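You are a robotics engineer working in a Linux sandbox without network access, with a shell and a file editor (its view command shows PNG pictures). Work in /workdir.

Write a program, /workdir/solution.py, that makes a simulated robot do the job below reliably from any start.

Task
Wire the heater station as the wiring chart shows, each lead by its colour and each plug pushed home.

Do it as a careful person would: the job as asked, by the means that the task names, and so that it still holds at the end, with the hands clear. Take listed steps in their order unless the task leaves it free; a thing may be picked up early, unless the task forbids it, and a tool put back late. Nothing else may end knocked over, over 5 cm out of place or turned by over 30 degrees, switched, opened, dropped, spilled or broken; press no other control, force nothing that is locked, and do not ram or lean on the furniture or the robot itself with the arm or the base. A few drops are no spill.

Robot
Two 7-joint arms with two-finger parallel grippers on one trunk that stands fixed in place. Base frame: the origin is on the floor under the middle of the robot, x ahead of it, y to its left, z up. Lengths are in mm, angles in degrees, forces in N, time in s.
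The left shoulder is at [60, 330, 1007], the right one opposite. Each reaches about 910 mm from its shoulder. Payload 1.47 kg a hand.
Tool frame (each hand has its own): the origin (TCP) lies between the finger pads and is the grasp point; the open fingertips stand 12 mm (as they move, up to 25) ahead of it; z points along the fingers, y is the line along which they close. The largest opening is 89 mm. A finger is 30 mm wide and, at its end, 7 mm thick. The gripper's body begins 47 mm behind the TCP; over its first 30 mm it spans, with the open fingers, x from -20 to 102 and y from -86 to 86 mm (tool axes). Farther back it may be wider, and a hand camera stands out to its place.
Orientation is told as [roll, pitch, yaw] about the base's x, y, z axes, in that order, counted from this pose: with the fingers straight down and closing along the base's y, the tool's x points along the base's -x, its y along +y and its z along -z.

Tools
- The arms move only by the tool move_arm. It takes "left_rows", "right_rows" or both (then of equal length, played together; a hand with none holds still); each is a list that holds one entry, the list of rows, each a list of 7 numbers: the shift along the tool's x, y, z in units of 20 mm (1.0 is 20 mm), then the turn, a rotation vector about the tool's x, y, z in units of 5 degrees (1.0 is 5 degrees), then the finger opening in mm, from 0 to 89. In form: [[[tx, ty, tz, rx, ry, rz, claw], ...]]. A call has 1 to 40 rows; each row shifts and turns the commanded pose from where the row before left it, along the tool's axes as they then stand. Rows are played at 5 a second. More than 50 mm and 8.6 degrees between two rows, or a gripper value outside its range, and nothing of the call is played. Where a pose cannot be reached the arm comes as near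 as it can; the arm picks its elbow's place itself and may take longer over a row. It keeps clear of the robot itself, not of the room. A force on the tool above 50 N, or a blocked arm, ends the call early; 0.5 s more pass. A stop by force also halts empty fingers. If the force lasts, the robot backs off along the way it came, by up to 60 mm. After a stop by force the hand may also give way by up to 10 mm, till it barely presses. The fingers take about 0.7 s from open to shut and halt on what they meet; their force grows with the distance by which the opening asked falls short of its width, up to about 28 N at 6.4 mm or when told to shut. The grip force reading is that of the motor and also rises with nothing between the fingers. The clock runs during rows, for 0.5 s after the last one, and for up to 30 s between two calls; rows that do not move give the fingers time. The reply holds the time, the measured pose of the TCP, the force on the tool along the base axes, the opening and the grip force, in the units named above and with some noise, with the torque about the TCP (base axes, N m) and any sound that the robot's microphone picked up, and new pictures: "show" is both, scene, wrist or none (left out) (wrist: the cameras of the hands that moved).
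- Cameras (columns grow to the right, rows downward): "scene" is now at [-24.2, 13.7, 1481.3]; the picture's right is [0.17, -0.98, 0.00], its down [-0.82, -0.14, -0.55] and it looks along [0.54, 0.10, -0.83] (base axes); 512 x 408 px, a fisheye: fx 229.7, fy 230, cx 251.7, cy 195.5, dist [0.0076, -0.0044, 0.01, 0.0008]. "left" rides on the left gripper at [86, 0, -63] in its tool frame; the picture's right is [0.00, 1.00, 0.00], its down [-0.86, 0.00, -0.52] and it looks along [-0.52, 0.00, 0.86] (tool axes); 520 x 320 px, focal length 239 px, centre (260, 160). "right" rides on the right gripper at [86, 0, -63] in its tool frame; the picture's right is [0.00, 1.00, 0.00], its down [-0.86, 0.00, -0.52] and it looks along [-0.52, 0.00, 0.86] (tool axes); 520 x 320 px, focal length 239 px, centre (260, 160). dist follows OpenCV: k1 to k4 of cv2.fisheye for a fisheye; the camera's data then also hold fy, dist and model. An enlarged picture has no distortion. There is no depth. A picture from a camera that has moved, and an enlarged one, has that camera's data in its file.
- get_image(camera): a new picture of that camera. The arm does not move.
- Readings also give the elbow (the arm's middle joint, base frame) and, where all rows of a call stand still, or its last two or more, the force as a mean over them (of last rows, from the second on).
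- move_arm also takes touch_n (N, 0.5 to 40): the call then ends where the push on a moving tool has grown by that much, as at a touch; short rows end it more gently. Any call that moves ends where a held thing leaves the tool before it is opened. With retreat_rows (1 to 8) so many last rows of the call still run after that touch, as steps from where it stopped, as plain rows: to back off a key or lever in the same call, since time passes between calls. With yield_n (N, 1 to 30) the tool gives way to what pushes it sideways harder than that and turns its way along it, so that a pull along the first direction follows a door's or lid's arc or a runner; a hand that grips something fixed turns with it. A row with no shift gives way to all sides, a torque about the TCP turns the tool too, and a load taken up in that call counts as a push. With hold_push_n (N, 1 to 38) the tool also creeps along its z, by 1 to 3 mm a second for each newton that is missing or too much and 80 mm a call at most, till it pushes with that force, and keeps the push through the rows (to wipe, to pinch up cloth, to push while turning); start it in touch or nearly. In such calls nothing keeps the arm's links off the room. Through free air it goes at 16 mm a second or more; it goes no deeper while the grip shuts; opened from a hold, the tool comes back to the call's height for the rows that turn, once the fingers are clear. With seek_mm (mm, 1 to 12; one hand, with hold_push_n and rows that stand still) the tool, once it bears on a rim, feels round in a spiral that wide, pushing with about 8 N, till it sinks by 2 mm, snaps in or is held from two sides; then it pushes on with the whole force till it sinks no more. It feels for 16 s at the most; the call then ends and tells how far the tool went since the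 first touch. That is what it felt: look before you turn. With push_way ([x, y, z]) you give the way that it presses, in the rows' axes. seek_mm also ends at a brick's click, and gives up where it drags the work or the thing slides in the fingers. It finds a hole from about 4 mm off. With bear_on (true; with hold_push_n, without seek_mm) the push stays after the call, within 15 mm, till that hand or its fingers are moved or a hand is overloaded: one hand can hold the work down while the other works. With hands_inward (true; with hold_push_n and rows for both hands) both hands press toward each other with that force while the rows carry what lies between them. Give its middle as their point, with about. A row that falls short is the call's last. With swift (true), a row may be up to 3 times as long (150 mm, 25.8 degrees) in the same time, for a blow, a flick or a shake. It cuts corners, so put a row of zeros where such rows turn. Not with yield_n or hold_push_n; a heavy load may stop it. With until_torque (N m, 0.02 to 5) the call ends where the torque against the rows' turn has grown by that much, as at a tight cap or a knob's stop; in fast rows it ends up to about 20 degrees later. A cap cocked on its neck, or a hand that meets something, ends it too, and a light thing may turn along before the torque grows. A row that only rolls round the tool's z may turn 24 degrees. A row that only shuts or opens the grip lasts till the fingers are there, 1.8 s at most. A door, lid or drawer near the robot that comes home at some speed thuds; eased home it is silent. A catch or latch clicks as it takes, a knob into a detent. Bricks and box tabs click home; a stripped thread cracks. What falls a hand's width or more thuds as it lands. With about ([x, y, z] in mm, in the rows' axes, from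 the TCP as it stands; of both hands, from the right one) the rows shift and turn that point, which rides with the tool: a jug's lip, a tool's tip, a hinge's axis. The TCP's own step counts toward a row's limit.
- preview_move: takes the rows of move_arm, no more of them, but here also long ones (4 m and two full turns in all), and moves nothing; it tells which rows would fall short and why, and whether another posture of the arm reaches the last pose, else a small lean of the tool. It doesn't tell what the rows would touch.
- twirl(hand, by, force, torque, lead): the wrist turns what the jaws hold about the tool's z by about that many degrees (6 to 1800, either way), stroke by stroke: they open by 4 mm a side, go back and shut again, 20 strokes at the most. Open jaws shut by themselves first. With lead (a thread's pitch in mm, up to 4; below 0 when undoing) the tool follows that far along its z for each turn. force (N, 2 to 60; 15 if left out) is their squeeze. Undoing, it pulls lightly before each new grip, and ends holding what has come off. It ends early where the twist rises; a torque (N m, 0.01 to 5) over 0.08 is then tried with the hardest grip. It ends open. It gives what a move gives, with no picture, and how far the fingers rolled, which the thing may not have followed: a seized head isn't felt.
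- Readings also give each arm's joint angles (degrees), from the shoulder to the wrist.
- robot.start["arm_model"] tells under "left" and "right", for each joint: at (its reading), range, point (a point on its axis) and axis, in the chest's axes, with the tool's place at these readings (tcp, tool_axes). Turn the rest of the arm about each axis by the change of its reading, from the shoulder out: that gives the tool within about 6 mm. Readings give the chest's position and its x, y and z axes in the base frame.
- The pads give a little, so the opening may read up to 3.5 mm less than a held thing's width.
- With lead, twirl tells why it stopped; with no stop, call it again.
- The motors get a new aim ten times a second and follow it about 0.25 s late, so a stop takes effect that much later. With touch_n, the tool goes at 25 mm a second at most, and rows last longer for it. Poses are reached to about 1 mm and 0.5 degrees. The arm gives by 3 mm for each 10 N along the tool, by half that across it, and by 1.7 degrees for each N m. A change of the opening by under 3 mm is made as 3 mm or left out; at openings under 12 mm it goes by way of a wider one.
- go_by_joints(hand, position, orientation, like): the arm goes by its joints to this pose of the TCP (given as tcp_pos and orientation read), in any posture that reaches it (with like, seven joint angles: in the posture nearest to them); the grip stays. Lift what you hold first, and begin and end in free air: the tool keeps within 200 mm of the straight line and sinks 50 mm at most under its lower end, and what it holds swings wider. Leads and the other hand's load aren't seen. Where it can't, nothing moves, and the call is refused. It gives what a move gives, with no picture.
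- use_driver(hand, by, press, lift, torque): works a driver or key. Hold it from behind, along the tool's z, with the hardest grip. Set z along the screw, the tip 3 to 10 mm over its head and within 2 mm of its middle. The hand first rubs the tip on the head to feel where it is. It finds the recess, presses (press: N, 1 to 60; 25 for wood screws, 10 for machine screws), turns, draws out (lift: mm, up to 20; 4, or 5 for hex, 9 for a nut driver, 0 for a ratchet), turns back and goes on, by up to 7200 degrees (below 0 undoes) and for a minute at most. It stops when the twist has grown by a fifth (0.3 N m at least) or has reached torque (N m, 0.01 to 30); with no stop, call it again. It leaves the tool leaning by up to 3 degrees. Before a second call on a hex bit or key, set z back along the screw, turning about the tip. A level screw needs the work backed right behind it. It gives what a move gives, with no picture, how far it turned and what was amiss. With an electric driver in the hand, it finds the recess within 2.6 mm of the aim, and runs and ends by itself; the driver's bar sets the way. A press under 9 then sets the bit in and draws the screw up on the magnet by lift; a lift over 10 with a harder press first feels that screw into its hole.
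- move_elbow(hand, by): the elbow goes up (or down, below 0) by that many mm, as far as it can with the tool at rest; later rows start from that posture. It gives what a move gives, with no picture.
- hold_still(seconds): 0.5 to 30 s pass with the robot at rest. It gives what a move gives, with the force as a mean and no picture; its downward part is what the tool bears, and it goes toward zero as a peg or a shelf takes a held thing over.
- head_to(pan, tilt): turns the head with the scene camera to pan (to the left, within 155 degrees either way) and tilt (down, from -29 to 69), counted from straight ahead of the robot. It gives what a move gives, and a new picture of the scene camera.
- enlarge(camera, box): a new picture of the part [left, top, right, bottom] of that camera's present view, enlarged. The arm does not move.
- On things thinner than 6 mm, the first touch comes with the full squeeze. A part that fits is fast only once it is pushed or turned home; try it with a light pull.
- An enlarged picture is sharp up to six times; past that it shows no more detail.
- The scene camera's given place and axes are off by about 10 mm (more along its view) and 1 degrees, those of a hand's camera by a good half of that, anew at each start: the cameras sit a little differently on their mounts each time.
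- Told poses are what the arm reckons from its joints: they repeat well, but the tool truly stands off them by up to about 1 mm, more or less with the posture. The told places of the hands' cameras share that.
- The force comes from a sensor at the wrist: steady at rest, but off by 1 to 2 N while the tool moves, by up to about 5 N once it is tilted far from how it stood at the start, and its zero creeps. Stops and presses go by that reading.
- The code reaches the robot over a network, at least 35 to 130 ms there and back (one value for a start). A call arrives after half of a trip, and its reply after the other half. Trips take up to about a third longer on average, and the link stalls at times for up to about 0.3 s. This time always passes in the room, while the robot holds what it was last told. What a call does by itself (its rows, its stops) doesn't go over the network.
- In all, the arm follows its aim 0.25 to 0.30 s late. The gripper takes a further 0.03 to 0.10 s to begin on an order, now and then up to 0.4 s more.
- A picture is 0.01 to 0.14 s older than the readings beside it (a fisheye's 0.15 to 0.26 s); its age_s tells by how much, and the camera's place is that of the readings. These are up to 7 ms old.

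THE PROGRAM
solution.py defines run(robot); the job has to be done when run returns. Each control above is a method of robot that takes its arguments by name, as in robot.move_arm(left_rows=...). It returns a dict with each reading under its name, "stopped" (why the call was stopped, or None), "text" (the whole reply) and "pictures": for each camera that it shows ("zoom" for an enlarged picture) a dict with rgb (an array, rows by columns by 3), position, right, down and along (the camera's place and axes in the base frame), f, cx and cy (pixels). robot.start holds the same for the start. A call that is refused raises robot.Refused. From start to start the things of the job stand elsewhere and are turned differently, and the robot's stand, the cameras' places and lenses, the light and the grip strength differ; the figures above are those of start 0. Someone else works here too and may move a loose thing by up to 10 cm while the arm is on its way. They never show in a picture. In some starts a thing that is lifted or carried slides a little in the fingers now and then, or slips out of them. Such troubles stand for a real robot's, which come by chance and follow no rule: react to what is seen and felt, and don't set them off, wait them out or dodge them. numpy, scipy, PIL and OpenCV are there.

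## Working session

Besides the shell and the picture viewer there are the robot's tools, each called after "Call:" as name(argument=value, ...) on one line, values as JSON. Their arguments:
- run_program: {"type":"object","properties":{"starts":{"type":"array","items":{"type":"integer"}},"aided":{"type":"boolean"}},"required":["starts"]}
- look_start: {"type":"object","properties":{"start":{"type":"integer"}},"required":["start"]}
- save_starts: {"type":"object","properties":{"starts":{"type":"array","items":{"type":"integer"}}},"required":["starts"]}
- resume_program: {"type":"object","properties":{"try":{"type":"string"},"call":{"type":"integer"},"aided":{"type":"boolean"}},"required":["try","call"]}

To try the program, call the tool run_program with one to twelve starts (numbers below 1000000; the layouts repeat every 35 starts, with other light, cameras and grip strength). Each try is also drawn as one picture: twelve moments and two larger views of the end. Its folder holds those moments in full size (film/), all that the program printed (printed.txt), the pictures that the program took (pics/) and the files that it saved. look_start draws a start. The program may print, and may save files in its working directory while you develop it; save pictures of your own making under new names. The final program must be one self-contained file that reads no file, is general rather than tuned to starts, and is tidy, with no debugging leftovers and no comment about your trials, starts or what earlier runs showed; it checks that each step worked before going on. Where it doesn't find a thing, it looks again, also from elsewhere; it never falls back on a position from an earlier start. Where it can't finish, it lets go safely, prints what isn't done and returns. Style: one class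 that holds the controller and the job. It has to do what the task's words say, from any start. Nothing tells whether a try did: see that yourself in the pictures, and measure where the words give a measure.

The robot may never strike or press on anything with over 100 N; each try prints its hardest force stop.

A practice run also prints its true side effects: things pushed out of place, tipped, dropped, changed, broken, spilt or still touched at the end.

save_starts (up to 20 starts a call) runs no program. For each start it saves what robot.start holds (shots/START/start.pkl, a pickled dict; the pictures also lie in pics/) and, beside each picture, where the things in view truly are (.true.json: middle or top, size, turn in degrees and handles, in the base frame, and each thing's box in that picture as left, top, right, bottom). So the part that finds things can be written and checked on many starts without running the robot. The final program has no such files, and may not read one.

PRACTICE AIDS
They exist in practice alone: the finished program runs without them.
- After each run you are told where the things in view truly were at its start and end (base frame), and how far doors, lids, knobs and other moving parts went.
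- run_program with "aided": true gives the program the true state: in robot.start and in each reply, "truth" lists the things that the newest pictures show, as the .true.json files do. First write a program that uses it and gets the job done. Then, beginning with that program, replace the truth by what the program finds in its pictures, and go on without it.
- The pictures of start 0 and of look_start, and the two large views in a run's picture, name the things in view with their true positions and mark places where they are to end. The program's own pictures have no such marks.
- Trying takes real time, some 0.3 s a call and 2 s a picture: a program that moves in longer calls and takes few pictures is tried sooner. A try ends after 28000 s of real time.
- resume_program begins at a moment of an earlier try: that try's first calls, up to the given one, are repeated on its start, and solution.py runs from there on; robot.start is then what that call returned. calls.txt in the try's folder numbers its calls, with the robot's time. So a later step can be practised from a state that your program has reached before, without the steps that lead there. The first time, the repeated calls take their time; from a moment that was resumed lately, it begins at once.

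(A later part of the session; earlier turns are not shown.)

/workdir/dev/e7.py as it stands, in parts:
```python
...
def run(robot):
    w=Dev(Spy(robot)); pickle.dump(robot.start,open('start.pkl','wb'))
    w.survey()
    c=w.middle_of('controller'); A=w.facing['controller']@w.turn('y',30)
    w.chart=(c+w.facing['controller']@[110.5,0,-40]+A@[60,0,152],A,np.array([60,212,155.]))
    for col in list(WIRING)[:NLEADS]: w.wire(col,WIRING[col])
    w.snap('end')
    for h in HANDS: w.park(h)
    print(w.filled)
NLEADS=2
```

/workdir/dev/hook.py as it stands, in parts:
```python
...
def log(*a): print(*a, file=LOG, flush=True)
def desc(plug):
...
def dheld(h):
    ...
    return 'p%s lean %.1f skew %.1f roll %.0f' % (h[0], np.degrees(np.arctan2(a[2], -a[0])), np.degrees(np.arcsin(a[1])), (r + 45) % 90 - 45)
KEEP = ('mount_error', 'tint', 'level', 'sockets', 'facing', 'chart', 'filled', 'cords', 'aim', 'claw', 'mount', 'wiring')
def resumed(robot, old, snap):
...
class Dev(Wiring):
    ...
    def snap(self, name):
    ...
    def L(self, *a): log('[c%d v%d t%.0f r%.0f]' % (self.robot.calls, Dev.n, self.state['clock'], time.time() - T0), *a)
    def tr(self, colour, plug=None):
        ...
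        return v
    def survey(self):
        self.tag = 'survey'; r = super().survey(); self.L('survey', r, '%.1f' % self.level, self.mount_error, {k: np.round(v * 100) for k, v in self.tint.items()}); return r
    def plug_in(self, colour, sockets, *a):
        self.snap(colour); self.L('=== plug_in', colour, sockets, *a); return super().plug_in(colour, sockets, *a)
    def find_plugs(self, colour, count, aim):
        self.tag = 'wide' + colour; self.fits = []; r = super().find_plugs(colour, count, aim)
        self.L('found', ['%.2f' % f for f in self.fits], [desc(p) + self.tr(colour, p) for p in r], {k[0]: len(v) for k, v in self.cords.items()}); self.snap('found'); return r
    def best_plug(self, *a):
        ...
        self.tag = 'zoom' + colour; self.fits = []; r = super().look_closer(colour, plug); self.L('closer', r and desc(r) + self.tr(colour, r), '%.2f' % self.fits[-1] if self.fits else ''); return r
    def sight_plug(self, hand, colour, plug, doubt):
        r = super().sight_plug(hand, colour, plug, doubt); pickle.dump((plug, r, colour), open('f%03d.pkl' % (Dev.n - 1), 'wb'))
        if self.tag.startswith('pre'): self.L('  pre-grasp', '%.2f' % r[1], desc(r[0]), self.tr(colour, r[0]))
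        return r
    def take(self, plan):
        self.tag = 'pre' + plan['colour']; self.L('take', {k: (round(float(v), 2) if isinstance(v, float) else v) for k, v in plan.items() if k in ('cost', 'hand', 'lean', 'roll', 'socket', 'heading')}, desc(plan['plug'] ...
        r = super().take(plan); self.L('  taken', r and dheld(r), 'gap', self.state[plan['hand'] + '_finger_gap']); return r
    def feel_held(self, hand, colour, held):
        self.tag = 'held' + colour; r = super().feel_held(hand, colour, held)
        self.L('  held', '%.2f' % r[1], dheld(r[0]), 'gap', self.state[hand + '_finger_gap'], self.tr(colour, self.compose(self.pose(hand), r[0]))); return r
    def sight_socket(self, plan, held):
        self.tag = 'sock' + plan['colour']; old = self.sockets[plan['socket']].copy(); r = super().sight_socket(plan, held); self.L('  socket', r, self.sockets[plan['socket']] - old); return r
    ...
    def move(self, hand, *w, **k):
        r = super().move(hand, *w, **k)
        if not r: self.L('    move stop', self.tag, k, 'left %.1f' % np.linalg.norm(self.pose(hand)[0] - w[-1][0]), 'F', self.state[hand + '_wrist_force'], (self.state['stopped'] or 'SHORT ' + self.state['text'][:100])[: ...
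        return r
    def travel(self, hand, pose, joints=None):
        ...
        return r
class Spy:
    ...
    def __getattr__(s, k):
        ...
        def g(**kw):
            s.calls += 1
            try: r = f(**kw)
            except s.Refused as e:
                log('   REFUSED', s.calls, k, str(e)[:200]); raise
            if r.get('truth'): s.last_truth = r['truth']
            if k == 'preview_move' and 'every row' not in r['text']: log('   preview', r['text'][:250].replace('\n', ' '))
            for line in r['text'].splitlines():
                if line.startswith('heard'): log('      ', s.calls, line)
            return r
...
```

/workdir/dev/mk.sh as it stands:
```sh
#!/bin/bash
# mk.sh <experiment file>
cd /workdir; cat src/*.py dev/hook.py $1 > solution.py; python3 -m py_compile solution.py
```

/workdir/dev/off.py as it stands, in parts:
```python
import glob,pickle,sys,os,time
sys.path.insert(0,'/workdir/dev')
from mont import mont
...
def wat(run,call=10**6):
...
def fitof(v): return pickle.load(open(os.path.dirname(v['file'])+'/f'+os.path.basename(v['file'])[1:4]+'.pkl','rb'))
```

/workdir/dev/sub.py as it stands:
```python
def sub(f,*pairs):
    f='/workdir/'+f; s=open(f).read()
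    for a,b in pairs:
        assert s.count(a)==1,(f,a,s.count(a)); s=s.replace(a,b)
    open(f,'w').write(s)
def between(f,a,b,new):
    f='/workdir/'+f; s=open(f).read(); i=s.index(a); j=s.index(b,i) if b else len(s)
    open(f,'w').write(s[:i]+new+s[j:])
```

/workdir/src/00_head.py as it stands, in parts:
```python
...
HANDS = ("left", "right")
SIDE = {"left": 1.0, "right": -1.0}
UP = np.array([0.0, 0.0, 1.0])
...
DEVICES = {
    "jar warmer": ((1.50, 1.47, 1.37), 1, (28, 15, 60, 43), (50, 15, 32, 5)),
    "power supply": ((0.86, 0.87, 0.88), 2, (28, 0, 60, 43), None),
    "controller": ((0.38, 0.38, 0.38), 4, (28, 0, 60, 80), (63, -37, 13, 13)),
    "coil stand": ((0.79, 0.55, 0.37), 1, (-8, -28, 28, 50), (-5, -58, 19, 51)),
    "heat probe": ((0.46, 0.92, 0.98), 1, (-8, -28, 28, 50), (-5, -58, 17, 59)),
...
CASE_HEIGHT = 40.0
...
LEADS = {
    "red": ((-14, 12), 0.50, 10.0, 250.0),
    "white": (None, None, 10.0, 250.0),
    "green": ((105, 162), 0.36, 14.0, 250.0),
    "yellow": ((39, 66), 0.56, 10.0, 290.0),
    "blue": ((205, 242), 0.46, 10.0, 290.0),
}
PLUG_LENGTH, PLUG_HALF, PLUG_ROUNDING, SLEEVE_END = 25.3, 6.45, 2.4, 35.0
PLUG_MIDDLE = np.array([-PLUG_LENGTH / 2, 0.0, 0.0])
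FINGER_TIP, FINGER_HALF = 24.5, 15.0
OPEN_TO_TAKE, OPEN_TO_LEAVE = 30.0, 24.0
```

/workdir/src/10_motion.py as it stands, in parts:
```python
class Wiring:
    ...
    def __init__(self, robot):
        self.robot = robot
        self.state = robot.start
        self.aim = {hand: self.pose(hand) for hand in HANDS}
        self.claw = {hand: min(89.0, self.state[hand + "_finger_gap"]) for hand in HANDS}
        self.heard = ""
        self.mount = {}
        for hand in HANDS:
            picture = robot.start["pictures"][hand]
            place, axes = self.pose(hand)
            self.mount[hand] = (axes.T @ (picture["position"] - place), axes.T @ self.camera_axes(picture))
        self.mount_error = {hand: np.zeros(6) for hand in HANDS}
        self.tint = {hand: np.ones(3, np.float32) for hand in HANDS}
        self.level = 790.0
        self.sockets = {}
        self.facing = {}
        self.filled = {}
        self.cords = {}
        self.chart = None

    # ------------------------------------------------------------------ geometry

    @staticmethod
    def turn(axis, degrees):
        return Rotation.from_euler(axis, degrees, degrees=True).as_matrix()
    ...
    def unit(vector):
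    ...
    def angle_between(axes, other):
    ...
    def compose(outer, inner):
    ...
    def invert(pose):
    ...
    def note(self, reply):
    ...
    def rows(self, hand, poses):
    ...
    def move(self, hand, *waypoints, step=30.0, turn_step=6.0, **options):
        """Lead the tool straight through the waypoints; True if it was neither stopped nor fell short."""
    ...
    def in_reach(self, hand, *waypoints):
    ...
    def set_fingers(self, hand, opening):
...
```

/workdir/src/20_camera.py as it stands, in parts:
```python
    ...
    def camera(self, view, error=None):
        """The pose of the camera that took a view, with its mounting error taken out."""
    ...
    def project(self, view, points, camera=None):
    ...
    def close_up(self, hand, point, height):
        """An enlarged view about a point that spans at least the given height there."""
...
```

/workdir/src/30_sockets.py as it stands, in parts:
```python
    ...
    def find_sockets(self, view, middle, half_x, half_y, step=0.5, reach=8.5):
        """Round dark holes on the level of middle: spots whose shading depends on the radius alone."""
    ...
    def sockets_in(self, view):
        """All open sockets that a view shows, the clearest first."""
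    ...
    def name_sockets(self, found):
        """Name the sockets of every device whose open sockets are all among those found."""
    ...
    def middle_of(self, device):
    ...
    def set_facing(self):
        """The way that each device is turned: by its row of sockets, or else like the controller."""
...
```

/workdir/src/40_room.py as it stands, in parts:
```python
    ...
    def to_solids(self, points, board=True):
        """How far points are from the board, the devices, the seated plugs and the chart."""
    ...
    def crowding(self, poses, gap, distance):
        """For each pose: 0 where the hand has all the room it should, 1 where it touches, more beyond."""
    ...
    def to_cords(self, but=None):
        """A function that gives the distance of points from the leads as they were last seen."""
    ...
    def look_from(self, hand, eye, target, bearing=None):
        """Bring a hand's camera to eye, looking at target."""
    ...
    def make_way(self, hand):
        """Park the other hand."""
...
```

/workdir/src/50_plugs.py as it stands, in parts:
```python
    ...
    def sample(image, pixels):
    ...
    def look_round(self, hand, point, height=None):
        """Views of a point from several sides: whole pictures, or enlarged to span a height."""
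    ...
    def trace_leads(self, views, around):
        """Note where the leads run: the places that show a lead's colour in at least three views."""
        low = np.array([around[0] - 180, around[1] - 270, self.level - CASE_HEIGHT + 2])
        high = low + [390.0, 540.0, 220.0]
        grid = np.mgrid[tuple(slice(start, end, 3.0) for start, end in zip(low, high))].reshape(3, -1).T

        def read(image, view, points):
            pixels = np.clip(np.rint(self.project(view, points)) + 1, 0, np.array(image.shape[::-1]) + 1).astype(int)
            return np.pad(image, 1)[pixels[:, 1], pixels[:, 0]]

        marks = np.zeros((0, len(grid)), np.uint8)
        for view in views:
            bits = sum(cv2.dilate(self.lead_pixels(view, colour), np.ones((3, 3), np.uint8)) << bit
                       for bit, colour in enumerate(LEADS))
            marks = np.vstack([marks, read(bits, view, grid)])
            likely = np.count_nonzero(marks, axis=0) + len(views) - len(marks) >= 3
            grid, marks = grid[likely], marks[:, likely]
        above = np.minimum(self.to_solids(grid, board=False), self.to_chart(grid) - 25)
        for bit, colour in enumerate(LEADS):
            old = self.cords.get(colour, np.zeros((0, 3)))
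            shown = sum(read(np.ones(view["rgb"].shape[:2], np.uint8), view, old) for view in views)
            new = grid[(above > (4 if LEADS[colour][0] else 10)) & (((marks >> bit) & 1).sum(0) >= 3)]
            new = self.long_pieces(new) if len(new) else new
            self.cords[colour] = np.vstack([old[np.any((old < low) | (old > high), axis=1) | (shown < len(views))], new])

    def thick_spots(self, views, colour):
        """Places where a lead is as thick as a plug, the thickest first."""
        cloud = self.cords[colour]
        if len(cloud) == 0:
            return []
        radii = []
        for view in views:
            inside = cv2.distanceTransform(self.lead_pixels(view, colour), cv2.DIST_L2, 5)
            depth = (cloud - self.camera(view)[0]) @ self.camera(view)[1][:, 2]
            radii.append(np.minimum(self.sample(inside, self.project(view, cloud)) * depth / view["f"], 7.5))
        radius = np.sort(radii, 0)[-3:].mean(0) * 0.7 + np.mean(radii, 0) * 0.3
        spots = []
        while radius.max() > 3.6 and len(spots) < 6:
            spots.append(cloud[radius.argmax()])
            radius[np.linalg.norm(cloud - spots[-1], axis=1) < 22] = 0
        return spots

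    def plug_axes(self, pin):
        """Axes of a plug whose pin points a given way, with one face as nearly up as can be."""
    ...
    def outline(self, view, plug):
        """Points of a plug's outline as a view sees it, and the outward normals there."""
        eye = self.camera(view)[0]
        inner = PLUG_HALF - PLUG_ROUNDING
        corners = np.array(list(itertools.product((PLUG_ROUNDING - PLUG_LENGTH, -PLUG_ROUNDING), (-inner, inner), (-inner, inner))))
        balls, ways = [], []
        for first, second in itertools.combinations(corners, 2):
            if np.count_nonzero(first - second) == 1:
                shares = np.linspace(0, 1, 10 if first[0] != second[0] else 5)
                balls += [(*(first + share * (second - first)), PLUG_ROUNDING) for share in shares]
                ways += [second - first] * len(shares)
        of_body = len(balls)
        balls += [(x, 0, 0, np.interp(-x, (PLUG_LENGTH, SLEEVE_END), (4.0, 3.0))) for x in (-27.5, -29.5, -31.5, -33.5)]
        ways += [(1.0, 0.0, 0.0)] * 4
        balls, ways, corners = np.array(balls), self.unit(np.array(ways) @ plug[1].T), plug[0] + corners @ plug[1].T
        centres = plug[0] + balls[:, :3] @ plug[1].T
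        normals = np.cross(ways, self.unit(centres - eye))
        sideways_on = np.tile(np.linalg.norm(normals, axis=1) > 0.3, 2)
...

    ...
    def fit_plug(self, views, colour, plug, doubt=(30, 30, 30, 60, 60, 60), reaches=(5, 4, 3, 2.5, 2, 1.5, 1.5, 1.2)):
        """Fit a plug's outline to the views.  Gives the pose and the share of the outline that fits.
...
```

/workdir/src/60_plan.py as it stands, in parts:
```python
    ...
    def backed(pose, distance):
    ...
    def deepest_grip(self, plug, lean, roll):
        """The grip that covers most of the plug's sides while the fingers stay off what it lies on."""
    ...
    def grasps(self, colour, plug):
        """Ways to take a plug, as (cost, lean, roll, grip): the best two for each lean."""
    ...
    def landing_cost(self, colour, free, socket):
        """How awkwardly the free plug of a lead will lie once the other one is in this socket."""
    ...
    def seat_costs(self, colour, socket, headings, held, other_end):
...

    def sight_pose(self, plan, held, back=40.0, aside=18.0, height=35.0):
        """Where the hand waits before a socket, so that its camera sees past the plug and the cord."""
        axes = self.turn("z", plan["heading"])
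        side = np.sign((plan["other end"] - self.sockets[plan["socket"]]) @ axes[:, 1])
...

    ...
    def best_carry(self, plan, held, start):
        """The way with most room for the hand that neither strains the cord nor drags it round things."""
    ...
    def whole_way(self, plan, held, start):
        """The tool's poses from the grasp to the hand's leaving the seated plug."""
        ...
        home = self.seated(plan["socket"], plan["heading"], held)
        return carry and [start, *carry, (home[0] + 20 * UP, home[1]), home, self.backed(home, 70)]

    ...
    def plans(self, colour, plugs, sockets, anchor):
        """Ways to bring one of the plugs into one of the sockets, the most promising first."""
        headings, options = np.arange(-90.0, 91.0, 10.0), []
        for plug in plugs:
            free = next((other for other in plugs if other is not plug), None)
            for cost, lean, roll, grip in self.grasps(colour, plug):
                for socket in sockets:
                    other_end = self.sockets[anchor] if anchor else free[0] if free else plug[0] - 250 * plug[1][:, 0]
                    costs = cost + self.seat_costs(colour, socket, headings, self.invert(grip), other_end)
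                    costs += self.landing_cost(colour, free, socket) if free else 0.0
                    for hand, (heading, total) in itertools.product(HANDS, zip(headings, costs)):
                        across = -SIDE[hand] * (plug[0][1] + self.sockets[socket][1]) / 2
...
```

View /workdir/runs/012_start0/film.png

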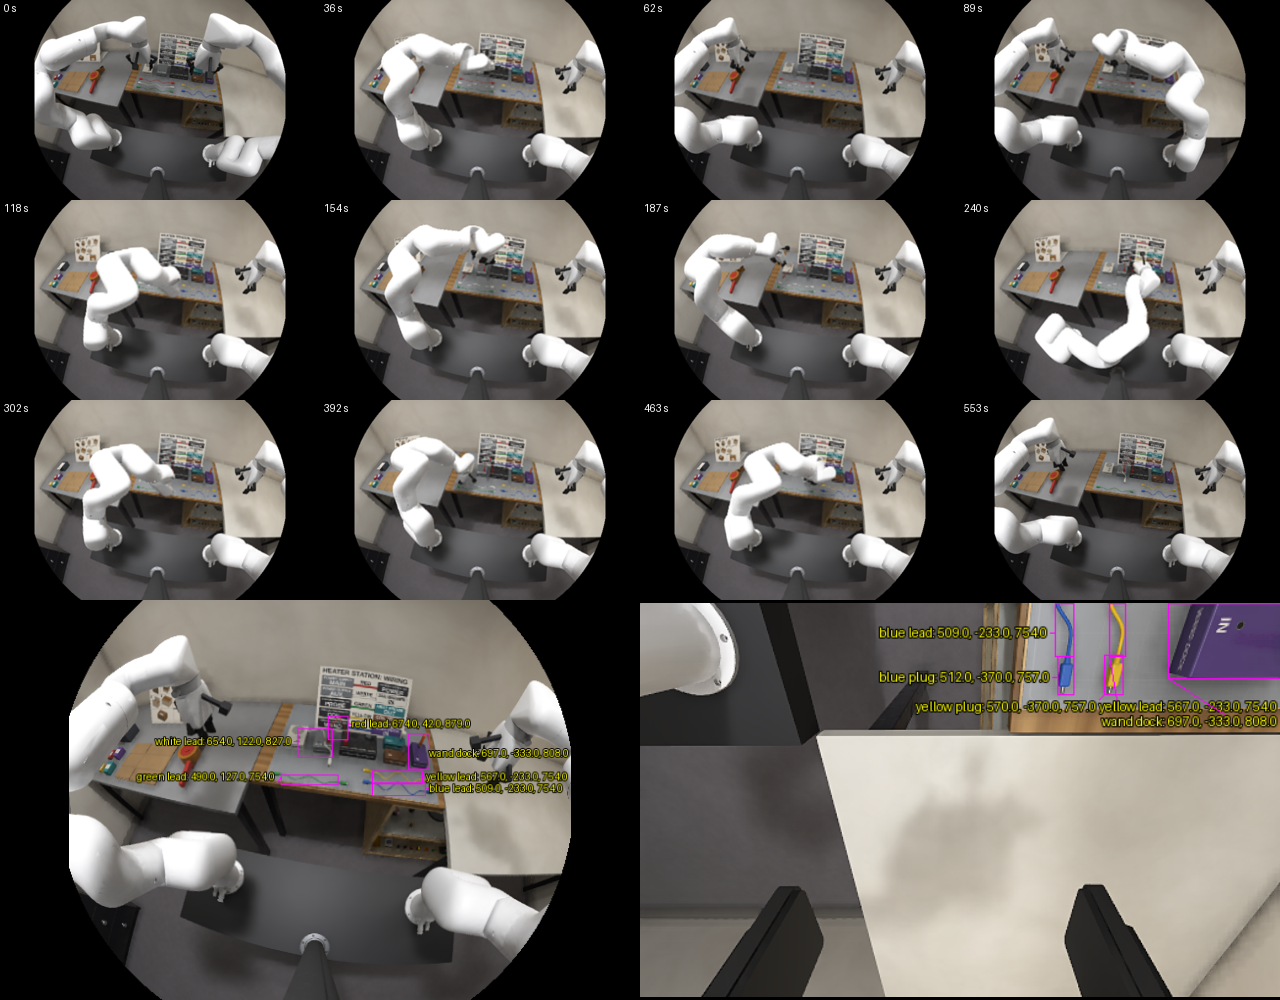

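```bash
cd /workdir && cat > src/70_job.py <<'E'

    # ------------------------------------------------------------------ one plug

    def hand_for(self, point):
        """The hand that is to look at a point, with the other one out of its way."""
        if SIDE[self.busy] * point[1] < -50:
            self.busy = HANDS[1 - HANDS.index(self.busy)]
        self.make_way(self.busy)
        if self.claw[self.busy] < 80:
            self.set_fingers(self.busy, 89)
        return self.busy

    def find_plugs(self, colour, count, aim):
        """Look for the loose plugs of a lead, from other places too if they are not all seen."""
        front = self.middle_of("controller") + [-110, 0, 10 - CASE_HEIGHT]
        aims, tried, plugs = [aim] + [front + [ahead, aside, 0] for ahead in (0, 110) for aside in (0, 220, -220)], [], []
        seated = [self.sockets[name] for name in self.filled]
        while aims and len(plugs) < count:
            aim = aims.pop(0)
            if any(np.linalg.norm(aim - other) < 45 for other in tried):
                continue
            tried.append(aim)
            views = self.look_round(self.hand_for(aim), aim)
            if len(views) < 3:
                continue
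            self.trace_leads(views, aim)
            fits = [self.best_plug(views, colour, spot) for spot in self.thick_spots(views, colour)]
            for plug, share in sorted(fits, key=lambda fit: -fit[1]):
                middle = plug[0] + plug[1] @ PLUG_MIDDLE
                if share > 0.5 and all(np.linalg.norm(middle - socket - 13 * UP) > 13 for socket in seated) \
                        and all(np.linalg.norm(plug[0] - other[0]) > 26 for other in plugs):
                    plugs.append(plug)
            if len(self.cords[colour]) > 50 and len(tried) < 3:
                aims.insert(0, np.array([*np.median(self.cords[colour], 0)[:2], front[2]]))
        return plugs[:count]

    def look_closer(self, colour, plug):
        """A plug's pose from enlarged views, or None if it isn't there."""
        middle = plug[0] + plug[1] @ PLUG_MIDDLE
        views = self.look_round(self.hand_for(middle), middle, 85)
        if len(views) < 2:
            return plug
        fits = [self.fit_plug(views, colour, (plug[0], plug[1] @ self.turn("x", roll))) for roll in (0, 30, 60)]
        closer, share = max(fits + [self.best_plug(views, colour, middle)], key=lambda fit: fit[1])
        return closer if share > 0.45 else None

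    def approach(self, colour, sockets, anchor, aim):
        """Find a loose plug, plan its way and bring a hand over it.  Gives the plan, or None."""
        plugs = self.find_plugs(colour, len(sockets), aim)
        plan = next(self.plans(colour, plugs, sockets, anchor), None)
        closer = plan and self.look_closer(colour, plan["plug"])
        if closer is None:
            return None
        plugs = [closer if plug is plan["plug"] else plug for plug in plugs]
        plans = (plan for plan in self.plans(colour, plugs, sockets, anchor) if plan["plug"] is closer)
        for plan in itertools.islice(plans, 16):
            hand, start = plan["hand"], self.compose(closer, plan["grip"])
            way = self.whole_way(plan, self.invert(plan["grip"]), start)
            if way and self.make_way(hand):
                self.busy = hand
                if self.claw[hand] != OPEN_TO_TAKE:
                    self.set_fingers(hand, OPEN_TO_TAKE)
                if self.travel(hand, self.backed(start, 45), plan["posture"]) and self.in_reach(hand, *way):
                    return plan
        return None

    def sight_plug(self, hand, colour, plug):
        """Refit a plug's pose to an enlarged view from where the hand stands."""
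        middle = plug[0] + plug[1] @ PLUG_MIDDLE
        view = self.close_up(hand, middle, 50)
        view["range"] = np.linalg.norm(middle - self.camera(view)[0])
        return self.fit_plug([view], colour, plug, (1.2, 1.2, 0.7, 8, 2, 4), (4, 3, 2.5, 2, 1.5, 1.2, 1.0, 0.8, 0.8))

    def holding(self, hand):
        return 10.5 < self.state[hand + "_finger_gap"] < 18.5

    def take(self, plan):
        """Check that the plug still lies there and grip it.  Gives its pose in the tool, or None."""
        hand = plan["hand"]
        plug, share = self.sight_plug(hand, plan["colour"], plan["plug"])
        twist = np.degrees(Rotation.from_matrix(plan["plug"][1].T @ plug[1]).as_rotvec()[0])
        grip = max((self.deepest_grip(plug, plan["lean"], plan["roll"] - back) for back in (0.0, twist)),
                   key=lambda option: option[1])[0]
        if share < 0.3 or grip is None:
            return None
        grasp = self.compose(plug, grip)
        if not self.move(hand, self.backed(grasp, 20), step=10, touch_n=5):
            return None
        self.move(hand, grasp, step=3, touch_n=4)
        if np.linalg.norm(self.pose(hand)[0] - grasp[0]) > 2.5:
            return None
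        held = self.compose(self.invert(self.pose(hand)), plug)
        self.set_fingers(hand, 0)
        pin = self.unit(held[1][:, 0] * [1, 0, 1])
        square = np.column_stack([pin, [0, 1, 0], np.cross(pin, [0, 1, 0])])
        return (held[0] * [1, 0, 1], square) if self.holding(hand) else None

    def sight_socket(self, plan, held):
        """Find the socket afresh with the camera that also sees the held plug."""
        hand, name = plan["hand"], plan["socket"]
        for back, aside, height in (SIGHT, (62, -28, 38), (80, 40, 45), (80, -40, 45), (85, 0, 35)):
            pose = self.sight_pose(plan, held, (back, aside, height))
            if self.crowding([pose], 14.0, self.to_solids)[0] > 0.8 or not self.move(hand, pose, step=10, touch_n=6):
                continue
            view = self.close_up(hand, self.sockets[name], 70)
            for socket in self.find_sockets(view, self.sockets[name], 24, 24, step=0.25):
                if np.linalg.norm(socket["place"] - self.sockets[name]) < 12:
                    self.sockets[name] = socket["place"]
                    return True
        return False

    def sight_held(self, hand, held):
        """The upright plug's pose in the fingers, by the rim and the foot of its sleeve and its front edge."""
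        tool, middle = self.pose(hand), held[0] + held[1] @ PLUG_MIDDLE
        view = self.close_up(hand, tool[0] + tool[1] @ middle, 50)
        logs = cv2.GaussianBlur(np.log(view["rgb"] + 20.0), (0, 0), 1.0)
        eye = self.compose(self.invert(tool), self.camera(view))
        shifts = np.array([self.unit(np.cross([0, 1, 0], middle - eye[0])), [0, 1, 0]])
        along = np.linspace(-1, 1, 11)
        rim, foot = (np.column_stack([0 * along, np.sin(span * along), np.cos(span * along)]) for span in (0.9, 1.7))
        front = np.tile([0.6, 0.0, 0.8], (len(along), 1))
        edge = [-PLUG_ROUNDING, 0, PLUG_HALF - PLUG_ROUNDING] + np.outer(along, [0, 3.5, 0]) + PLUG_ROUNDING * front
        marks = np.vstack([[-SLEEVE_END, 0, 0] + SLEEVE_RIM * rim, [-PLUG_LENGTH, 0, 0] + SLEEVE_FOOT * foot, edge])
        across = 0.3 * np.vstack([rim, foot, front])
        best = np.zeros(3)
        for spans, steps in (((6, 1.5, 16), (0.25, 0.5, 1.0)), ((0.3, 0.5, 1.2), (0.05, 0.1, 0.2))):
            trials = best + np.mgrid[tuple(slice(-span, span + 1e-6, step) for span, step in zip(spans, steps))].reshape(3, -1).T
            axes = self.turn("y", trials[:, 2:]) @ held[1]
            places = middle + trials[:, :2] @ shifts - axes @ PLUG_MIDDLE
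            outer, inner = (self.project(view, places[:, None] + points @ axes.transpose(0, 2, 1), eye)
                            for points in (marks + across, marks - across))
            rise = np.stack([self.sample(plane, outer) - self.sample(plane, inner) for plane in cv2.split(logs)], -1)
            rise = rise.reshape(len(trials), 3, len(along), 3) / 0.25
            shade = np.tanh(rise.mean(3)).mean(2)
            scores = shade[:, 1] - shade[:, 0] + np.tanh(np.linalg.norm(rise[:, 2].mean(1), axis=1))
            index = (scores - 0.05 * np.linalg.norm(trials / [2, 1, 5], axis=1)).argmax()
            best = trials[index]
        return ((places[index], axes[index]) if scores[index] > 1.5 else held), scores[index]

    def height_of(self, plan, held):
        """How far the held plug's face stands above its socket."""
        return self.compose(self.pose(plan["hand"]), held)[0][2] - self.sockets[plan["socket"]][2]

    def feel_in(self, hand):
        """Feel round for the hole from its rim, and press."""
        self.note(self.robot.move_arm(**{hand + "_rows": [self.rows(hand, [self.aim[hand]] * 5)]}, hold_push_n=26,
                                      seek_mm=4, push_way=(-UP @ self.pose(hand)[1]).tolist()))
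        self.aim[hand] = self.pose(hand)

    def is_fast(self, hand):
        """Try the held plug with a light pull."""
        place, axes = self.pose(hand)
        self.move(hand, (place, axes), (place + 2.3 * UP, axes), step=2)
        risen = self.pose(hand)[0][2] - place[2]
        self.move(hand, (place, axes))
        return risen < 1.3

    def push_home(self, plan, held):
        """Push the held plug straight into its socket; True once it has latched."""
        hand, pin, offset = plan["hand"], LEADS[plan["colour"]][2], np.zeros(3)

        def at(height):
            place, axes = self.seated(plan["socket"], plan["heading"], held, height)
            return place + offset, axes

        if not self.move(hand, at(pin + 22), at(pin + 12), step=5, touch_n=6):
            return False
        held = self.sight_held(hand, held)[0]
        if self.crowding([at(1.0)], 14.0, self.to_solids)[0] > 1 or not self.move(hand, at(pin + 4), step=3, touch_n=5):
            return False
        offset = np.clip(self.aim[hand][0] - self.pose(hand)[0], -2, 2)
        self.heard = ""
        self.move(hand, at(pin + 3), at(-2), step=1.0, touch_n=5)
        if self.height_of(plan, held) > pin - 3:
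            self.feel_in(hand)
        for force in (20, 32):
            if "snap" not in self.heard and self.height_of(plan, held) < pin - 3:
                place, axes = self.aim[hand]
                self.move(hand, (place - (4 + 0.4 * force) * UP, axes), step=1.0, touch_n=force)
        return "snap" in self.heard and self.height_of(plan, held) < 4 and self.is_fast(hand)

    def withdraw(self, hand, opening):
        """Let go, draw the fingers back along themselves, and rise clear of the cords."""
        self.set_fingers(hand, opening)
        self.move(hand, self.backed(self.aim[hand], 70), step=10, touch_n=6)
        place, axes = self.aim[hand]
        back = -50.0 * axes[:, 2] * [1, 1, 0]
        self.move(hand, (place + back + UP * max(0.0, self.level + 170 - place[2]), axes), touch_n=6)

    def put_back(self, hand, way):
        """Take the held plug back along the way that it came, to where it lay."""
        place, axes = self.pose(hand)
        self.move(hand, (place, axes))
        self.move(hand, (place + 22 * UP, axes), step=3, touch_n=7)
        poses = [pose for before, after in zip(way, way[1:]) for pose in self.steps(before, after, 15, 4)]
        nearest = np.argmin([np.linalg.norm(pose[0] - place) + self.angle_between(pose[1], axes) for pose in poses])
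        self.move(hand, *poses[nearest::-1], (way[0][0] + 3 * UP, way[0][1]), touch_n=7)

    def plug_in(self, plan):
        """Take a plug, carry it to its socket, push it home and let go; True if it is in."""
        hand = plan["hand"]
        held = self.take(plan)
        start = self.aim[hand]
        carry = held and self.best_carry(plan, held, start)
        if carry:
            carried = self.move(hand, carry[0], step=5, touch_n=8) and self.move(hand, *carry[1:], step=15, turn_step=4, touch_n=7)
            if carried and self.holding(hand):
                self.sockets_moved = not self.sight_socket(plan, held)
                if not self.sockets_moved and self.holding(hand) and self.push_home(plan, held):
                    self.withdraw(hand, OPEN_TO_LEAVE)
                    return True
            if self.holding(hand):
                self.put_back(hand, [start, *carry])
        self.withdraw(hand, OPEN_TO_TAKE)
        return False

    # ------------------------------------------------------------------ the job

    def wire(self, colour, ends):
        """Seat both plugs of a lead, with some tries to spare."""
        known = self.cords.get(colour, ())
        middle = np.median(known, 0) + [40, 0, 0] if len(known) > 200 else np.mean([self.sockets[name] for name in ends], 0) - [110, 0, 0]
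        self.failures = 0
        while self.failures < 5:
            sockets = [name for name in ends if name not in self.filled]
            if not sockets:
                self.cords[colour] = self.arch(colour, ends)
                return
            aim = np.array([*middle[:2], self.level - CASE_HEIGHT + 15])
            plan = self.approach(colour, sockets, next((name for name in ends if name in self.filled), None), aim)
            if plan and self.plug_in(plan):
                self.filled[plan["socket"]], self.cords[colour] = colour, np.zeros((0, 3))
                socket = self.sockets[plan["socket"]]
                middle = socket + 130 * self.unit((plan["other end"] - socket) * [1, 1, 0])
            else:
                self.failures += 1
            if self.sockets_moved:
                self.inspect()
E
cat > /tmp/p.py <<'E'
import sys; sys.path.insert(0,'/workdir/dev')
from sub import *
sub('src/00_head.py',("PLUG_LENGTH, PLUG_HALF, PLUG_ROUNDING, SLEEVE_END = 25.3, 6.45, 2.4, 35.0\n","PLUG_LENGTH, PLUG_HALF, PLUG_ROUNDING = 25.3, 6.45, 2.4\nSLEEVE_END, SLEEVE_FOOT, SLEEVE_RIM = 35.0, 3.8, 3.3\n"),
("OPEN_TO_TAKE, OPEN_TO_LEAVE = 30.0, 24.0\n","OPEN_TO_TAKE, OPEN_TO_LEAVE = 30.0, 24.0\n# How far before, beside and above its socket a held plug waits, so that the camera sees past it.\nSIGHT = (62, 28, 38)\n\n"))
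sub('src/10_motion.py',("        self.chart = None\n","        self.chart = None\n        self.busy = HANDS[0]\n        self.sockets_moved = False\n        self.failures = 0\n        self.dice = np.random.default_rng(0)\n"))
sub('src/50_plugs.py',("(PLUG_LENGTH, SLEEVE_END), (4.0, 3.0))","(PLUG_LENGTH, SLEEVE_END), (SLEEVE_FOOT, SLEEVE_RIM))"),
("""        for bit, colour in enumerate(LEADS):
            old =""","""        for bit, colour in enumerate(LEADS):
            if list(self.filled.values()).count(colour) == 2:
                continue
            old ="""),
("    def thick_spots(",'''    def arch(self, colour, ends):
        """Points along the bow that a lead's cord makes between its two seated plugs."""
        first, last = (self.sockets[name] + SLEEVE_END * UP for name in ends)
        share = np.linspace(0, 1, 80)[:, None]
        bows = [first + (3 - 2 * share) * share ** 2 * (last - first) + 4 * share * (1 - share) * height * UP
                for height in range(10, 160, 5)]
        return min(bows, key=lambda bow: abs(np.linalg.norm(np.diff(bow, axis=0), axis=1).sum() + 20 - LEADS[colour][3]))

    def thick_spots('''))
sub('src/60_plan.py',
("1.5 * self.crowding(poses, OPEN_TO_TAKE, others).max() \\","1.2 * min(self.crowding(poses, OPEN_TO_TAKE, others).max(), 1.3) \\"),
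("""        return (max(0.0, 70 - self.to_solids(place, board=False)) / 25) ** 2 + max(0.0, span - 30 - distance) / 30 \\
            + 1.5 * (1 - self.unit(offset) @ free[1][:, 0])
""","""        grasp = self.compose((place + 6 * UP, self.plug_axes(self.unit(self.unit(offset) - 0.6 * UP))), self.grip(18.0, 9.0))
        return (max(0.0, 70 - self.to_solids(place, board=False)) / 25) ** 2 + max(0.0, span - 30 - distance) / 30 \\
            + 1.5 * (1 - self.unit(offset) @ free[1][:, 0]) + self.crowding([grasp], OPEN_TO_TAKE, self.to_cords(but=colour))[0]
"""),
("""    def sight_pose(self, plan, held, back=40.0, aside=18.0, height=35.0):
        \"\"\"Where the hand waits before a socket, so that its camera sees past the plug and the cord.\"\"\"
""","""    def sight_pose(self, plan, held, stand=SIGHT):
        \"\"\"Where the hand waits before a socket, on the side that its cord comes from.\"\"\"
        back, aside, height = stand
"""),
("""        headings, options = np.arange(-90.0, 91.0, 10.0), []
""","""        headings, options = np.arange(-90.0, 91.0, 10.0), []
        usual = self.invert(self.grip(24.0, 9.0))
        anyway = {socket: min(3.0, self.seat_costs(colour, socket, headings, usual, self.sockets[socket] - [100, 0, 0]).min())
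                  for socket in sockets}
"""),
("""                    costs += self.landing_cost(colour, free, socket) if free else 0.0
""","""                    costs += landing[socket] - anyway[socket] + 0.5 * self.failures * self.dice.random()
"""),
("""            for cost, lean, roll, grip in self.grasps(colour, plug):
""","""            landing = {socket: self.landing_cost(colour, free, socket) if free else 0.0 for socket in sockets}
            for cost, lean, roll, grip in self.grasps(colour, plug):
"""),
("(home[0] + 20 * UP, home[1]), home","(home[0] + 32 * UP, home[1]), home"))
between('src/30_sockets.py',"    def survey(self):","        for hand in HANDS:\n            sightings += self.sightings(found",'''    def overviews(self):
        """Look over the bench from one stand after another; gives what each hand has found so far."""
        found = {hand: [] for hand in HANDS}
        for ahead, aside in ((690, 190), (570, 190), (790, 190), (640, 300), (740, 80)):
            for hand in HANDS:
                side = SIDE[hand]
                if self.look_from(hand, [min(ahead - 180, 560), side * max(aside, 190), self.level + 350],
                                  [ahead, side * (aside - 40), self.level]):
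                    for across in (aside - 280, aside - 70, aside + 140):
                        found[hand] += self.sockets_in(self.close_up(hand, np.array([ahead, side * across, self.level]), 230))
            yield found

    def inspect(self):
        """Look at the sockets again: follow devices that have moved, and note plugs that are not in."""
        for hand in HANDS:
            self.set_fingers(hand, 89)
        for found in self.overviews():
            holes = found["left"] + found["right"]
            for name, hole in self.sightings(holes, {name: self.sockets[name] for name in self.filled}):
                if hole["score"] > 0.85:
                    self.filled.pop(name, None)
            named = self.name_sockets(holes)
            if len(named) + len(self.filled) == len(self.sockets):
                break
        for device in {name[0] for name in named}:
            names = [name for name in named if name[0] == device]
            old, new = (np.array([places[name] for name in names]) for places in (self.sockets, named))
            bearings = [np.degrees(np.arctan2(*(row[0] - row[-1])[1::-1])) for row in (old, new)]
            turned = self.turn("z", bearings[1] - bearings[0])
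            if np.abs(new - old).max() > 4:
                self.sockets.update({name: new.mean(0) + turned @ (place - old.mean(0))
                                     for name, place in self.sockets.items() if name[0] == device})
        self.set_facing()
        self.sockets_moved = False

    def survey(self):
        """Find all sockets, and from them how the hand cameras really sit."""
        for found in self.overviews():
            named = {hand: self.name_sockets(found[hand]) for hand in HANDS}
            self.sockets = {**named["right"], **named["left"]}
            if len(self.sockets) == sum(device[1] for device in DEVICES.values()):
                break
        else:
            self.sockets = {}
            return False
        sightings = []
''')
between('dev/hook.py',"    def plug_in(self","    def find_plugs",'''    def approach(self, colour, sockets, *a):
        self.snap(colour); self.L('=== approach', colour, sockets, *a); return super().approach(colour, sockets, *a)
    def plug_in(self, plan):
        pickle.dump(plan, open('p%03d.pkl' % self.robot.calls, 'wb')); self.snap('plan'); return super().plug_in(plan)
    def inspect(self):
        self.tag = 'inspect'; old = dict(self.sockets); super().inspect(); self.L('inspect', len(self.filled), {k: self.sockets[k] - old[k] for k in old if np.any(self.sockets[k] != old[k])})
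    def feel_in(self, hand):
        super().feel_in(hand); self.L('  seek', self.state['text'][-160:].replace('\\n', ' '))
    def is_fast(self, hand):
        z = self.pose(hand)[0][2]; r = super().is_fast(hand); self.L('  fast', r, 'F', self.state[hand + '_wrist_force']); return r
''')
between('dev/hook.py',"    def sight_plug(","    def take(",'''    def sight_plug(self, hand, colour, plug):
        r = super().sight_plug(hand, colour, plug); pickle.dump((plug, r, colour), open('f%03d.pkl' % (Dev.n - 1), 'wb'))
        self.L('  pre-grasp', '%.2f' % r[1], desc(r[0]), self.tr(colour, r[0]))
        return r
''')
between('dev/hook.py',"    def feel_held(","    def sight_socket(",'''    def sight_held(self, hand, held):
        colour = self.tag[4:]; self.tag = 'held' + colour; r = super().sight_held(hand, held); pickle.dump((held, r, colour), open('f%03d.pkl' % (Dev.n - 1), 'wb'))
        self.L('  held', '%.2f' % r[1], dheld(r[0]), 'gap', self.state[hand + '_finger_gap'], self.tr(colour, self.compose(self.pose(hand), r[0]))); return r
''')
sub('dev/hook.py',("'wiring')","'wiring', 'busy')"),
("            if r.get('truth'): s.last_truth","            for h in HANDS:\n                e = r.get(h + '_elbow')\n                if e and e[2] < 1000 and k in ('move_arm', 'go_by_joints') and (h + '_rows' in kw or kw.get('hand') == h): log('       low elbow', s.calls, k, h, e, r[h + '_joint angles'])\n            if r.get('truth'): s.last_truth"),
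("        if not r: self.L('    move stop'","        if not r and not (k.get('step') == 1.0): self.L('    move stop'"))
sub('dev/e7.py',("NLEADS=2","NLEADS=5"),("    w.snap('end')\n","    w.snap('end'); w.inspect()\n"))
E
python3 /tmp/p.py && dev/mk.sh dev/e7.py && cat > /tmp/a.py <<'E'
exec(open('/workdir/dev/off.py').read())
run='runs/012_start9'
w=wat(run,220); a=w.arch('red',[('power supply',1),('controller',0)]); print(a.max(0),w.cords['red'].max(0))
w.cords['red']=a
for v in views(run,'held')[1::2]:
    prior,(old,sh),col=fitof(v); w.close_up=lambda *a:v; w.pose=lambda h:v['tool']
    held=w.compose(w.invert(v['tool']),prior); h,s=w.sight_held('left',held); print(col,'%.2f'%s,h[0]-held[0],'%.1f'%w.angle_between(h[1],held[1]))
w=wat(run,145); w.cords['red']=a
vs=views(run,'widewhite')[:4]
for v in vs: v['range']=330
plugs=[w.best_plug(vs,'white',s)[0] for s in w.thick_spots(vs,'white')][:2]
t=time.time()
for p in itertools.islice(w.plans('white',plugs,[('power supply',0),('jar warmer',0)],None),5): print({k:p[k] for k in ('cost','hand','lean','socket','heading')},desc(p['plug']))
print(time.time()-t)
E
python3 /tmp/a.py
```

```text
[671.1 248.5 926.3] [692.1 253.8 930.4]
red 2.80 [-1.   0.8 -1.2] 0.8
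red 2.74 [-0.9  0.8 -1.6] 4.2
red 2.86 [-0.9  0.7 -1.2] 1.6
white 2.32 [ 0.1  1.1 -0.1] 0.8
white 2.44 [-0.5  1.4 -0.6] 0.6
{'cost': np.float64(-0.8238874946776705), 'hand': 'left', 'lean': 24.0, 'socket': ('jar warmer', 0), 'heading': np.float64(-20.0)} c [530.3 432.1 761.3] yaw 92.4 pitch 27.2 roll 3
{'cost': np.float64(-0.8069707386703024), 'hand': 'left', 'lean': 18.0, 'socket': ('jar warmer', 0), 'heading': np.float64(-20.0)} c [530.3 432.1 761.3] yaw 92.4 pitch 27.2 roll 3
{'cost': np.float64(-0.7938423012128513), 'hand': 'left', 'lean': 24.0, 'socket': ('jar warmer', 0), 'heading': np.float64(-20.0)} c [530.3 432.1 761.3] yaw 92.4 pitch 27.2 roll 3
{'cost': np.float64(-0.7764973518543633), 'hand': 'left', 'lean': 18.0, 'socket': ('jar warmer', 0), 'heading': np.float64(-20.0)} c [530.3 432.1 761.3] yaw 92.4 pitch 27.2 roll 3
{'cost': np.float64(-0.7636148435038204), 'hand': 'left', 'lean': 24.0, 'socket': ('jar warmer', 0), 'heading': np.float64(-30.0)} c [530.3 432.1 761.3] yaw 92.4 pitch 27.2 roll 3
2.390906810760498
```

```bash
cd /workdir && cat >> /tmp/a.py <<'E'
S=[('power supply',0),('jar warmer',0)]; H=np.arange(-90.,91,10)
for plug,free in (plugs,plugs[::-1]):
    for s in S:
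        g=min(w.grasps('white',plug),key=lambda o:o[0]); c=w.seat_costs('white',s,H,w.invert(g[3]),free[0])
        print(desc(plug),s,'grasp %.2f lean %d seat %.2f head %d land %.2f any %.2f'%(g[0],g[1],c.min(),H[c.argmin()],w.landing_cost('white',free,s),w.seat_costs('white',s,H,w.invert(w.grip(24,9)),w.sockets[s]-[100,0,0]).min()))
E
python3 /tmp/a.py | tail -4
```

```text
c [530.3 432.1 761.3] yaw 92.4 pitch 27.2 roll 3 ('power supply', 0) grasp 0.02 lean 24 seat 0.27 head -30 land 0.44 any 1.18
c [530.3 432.1 761.3] yaw 92.4 pitch 27.2 roll 3 ('jar warmer', 0) grasp 0.02 lean 24 seat 0.12 head -20 land 0.22 any 1.18
c [537.3 159.8 758.3] yaw -88.1 pitch -1.3 roll -5 ('power supply', 0) grasp 0.13 lean 18 seat 0.32 head 20 land 0.47 any 1.18
c [537.3 159.8 758.3] yaw -88.1 pitch -1.3 roll -5 ('jar warmer', 0) grasp 0.13 lean 18 seat 0.62 head 50 land 1.51 any 1.18
```

```bash
cd /workdir && cat > /tmp/p.py <<'E'
import sys; sys.path.insert(0,'/workdir/dev')
from sub import *
sub('src/60_plan.py',("self.sockets[socket] - [100, 0, 0]","self.sockets[socket] + [100, 0, 0]"),
("""        grasp = self.compose((place + 6 * UP, self.plug_axes(self.unit(self.unit(offset) - 0.6 * UP))), self.grip(18.0, 9.0))
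""","""        camera = 0.4 * place + 0.6 * self.sockets[socket] + 90 * UP
"""),("self.crowding([grasp], OPEN_TO_TAKE, self.to_cords(but=colour))[0]","(90 - self.to_cords(but=colour)(camera)) / 20"))
E
python3 /tmp/p.py && dev/mk.sh dev/e7.py
```

```text
(no output)
```

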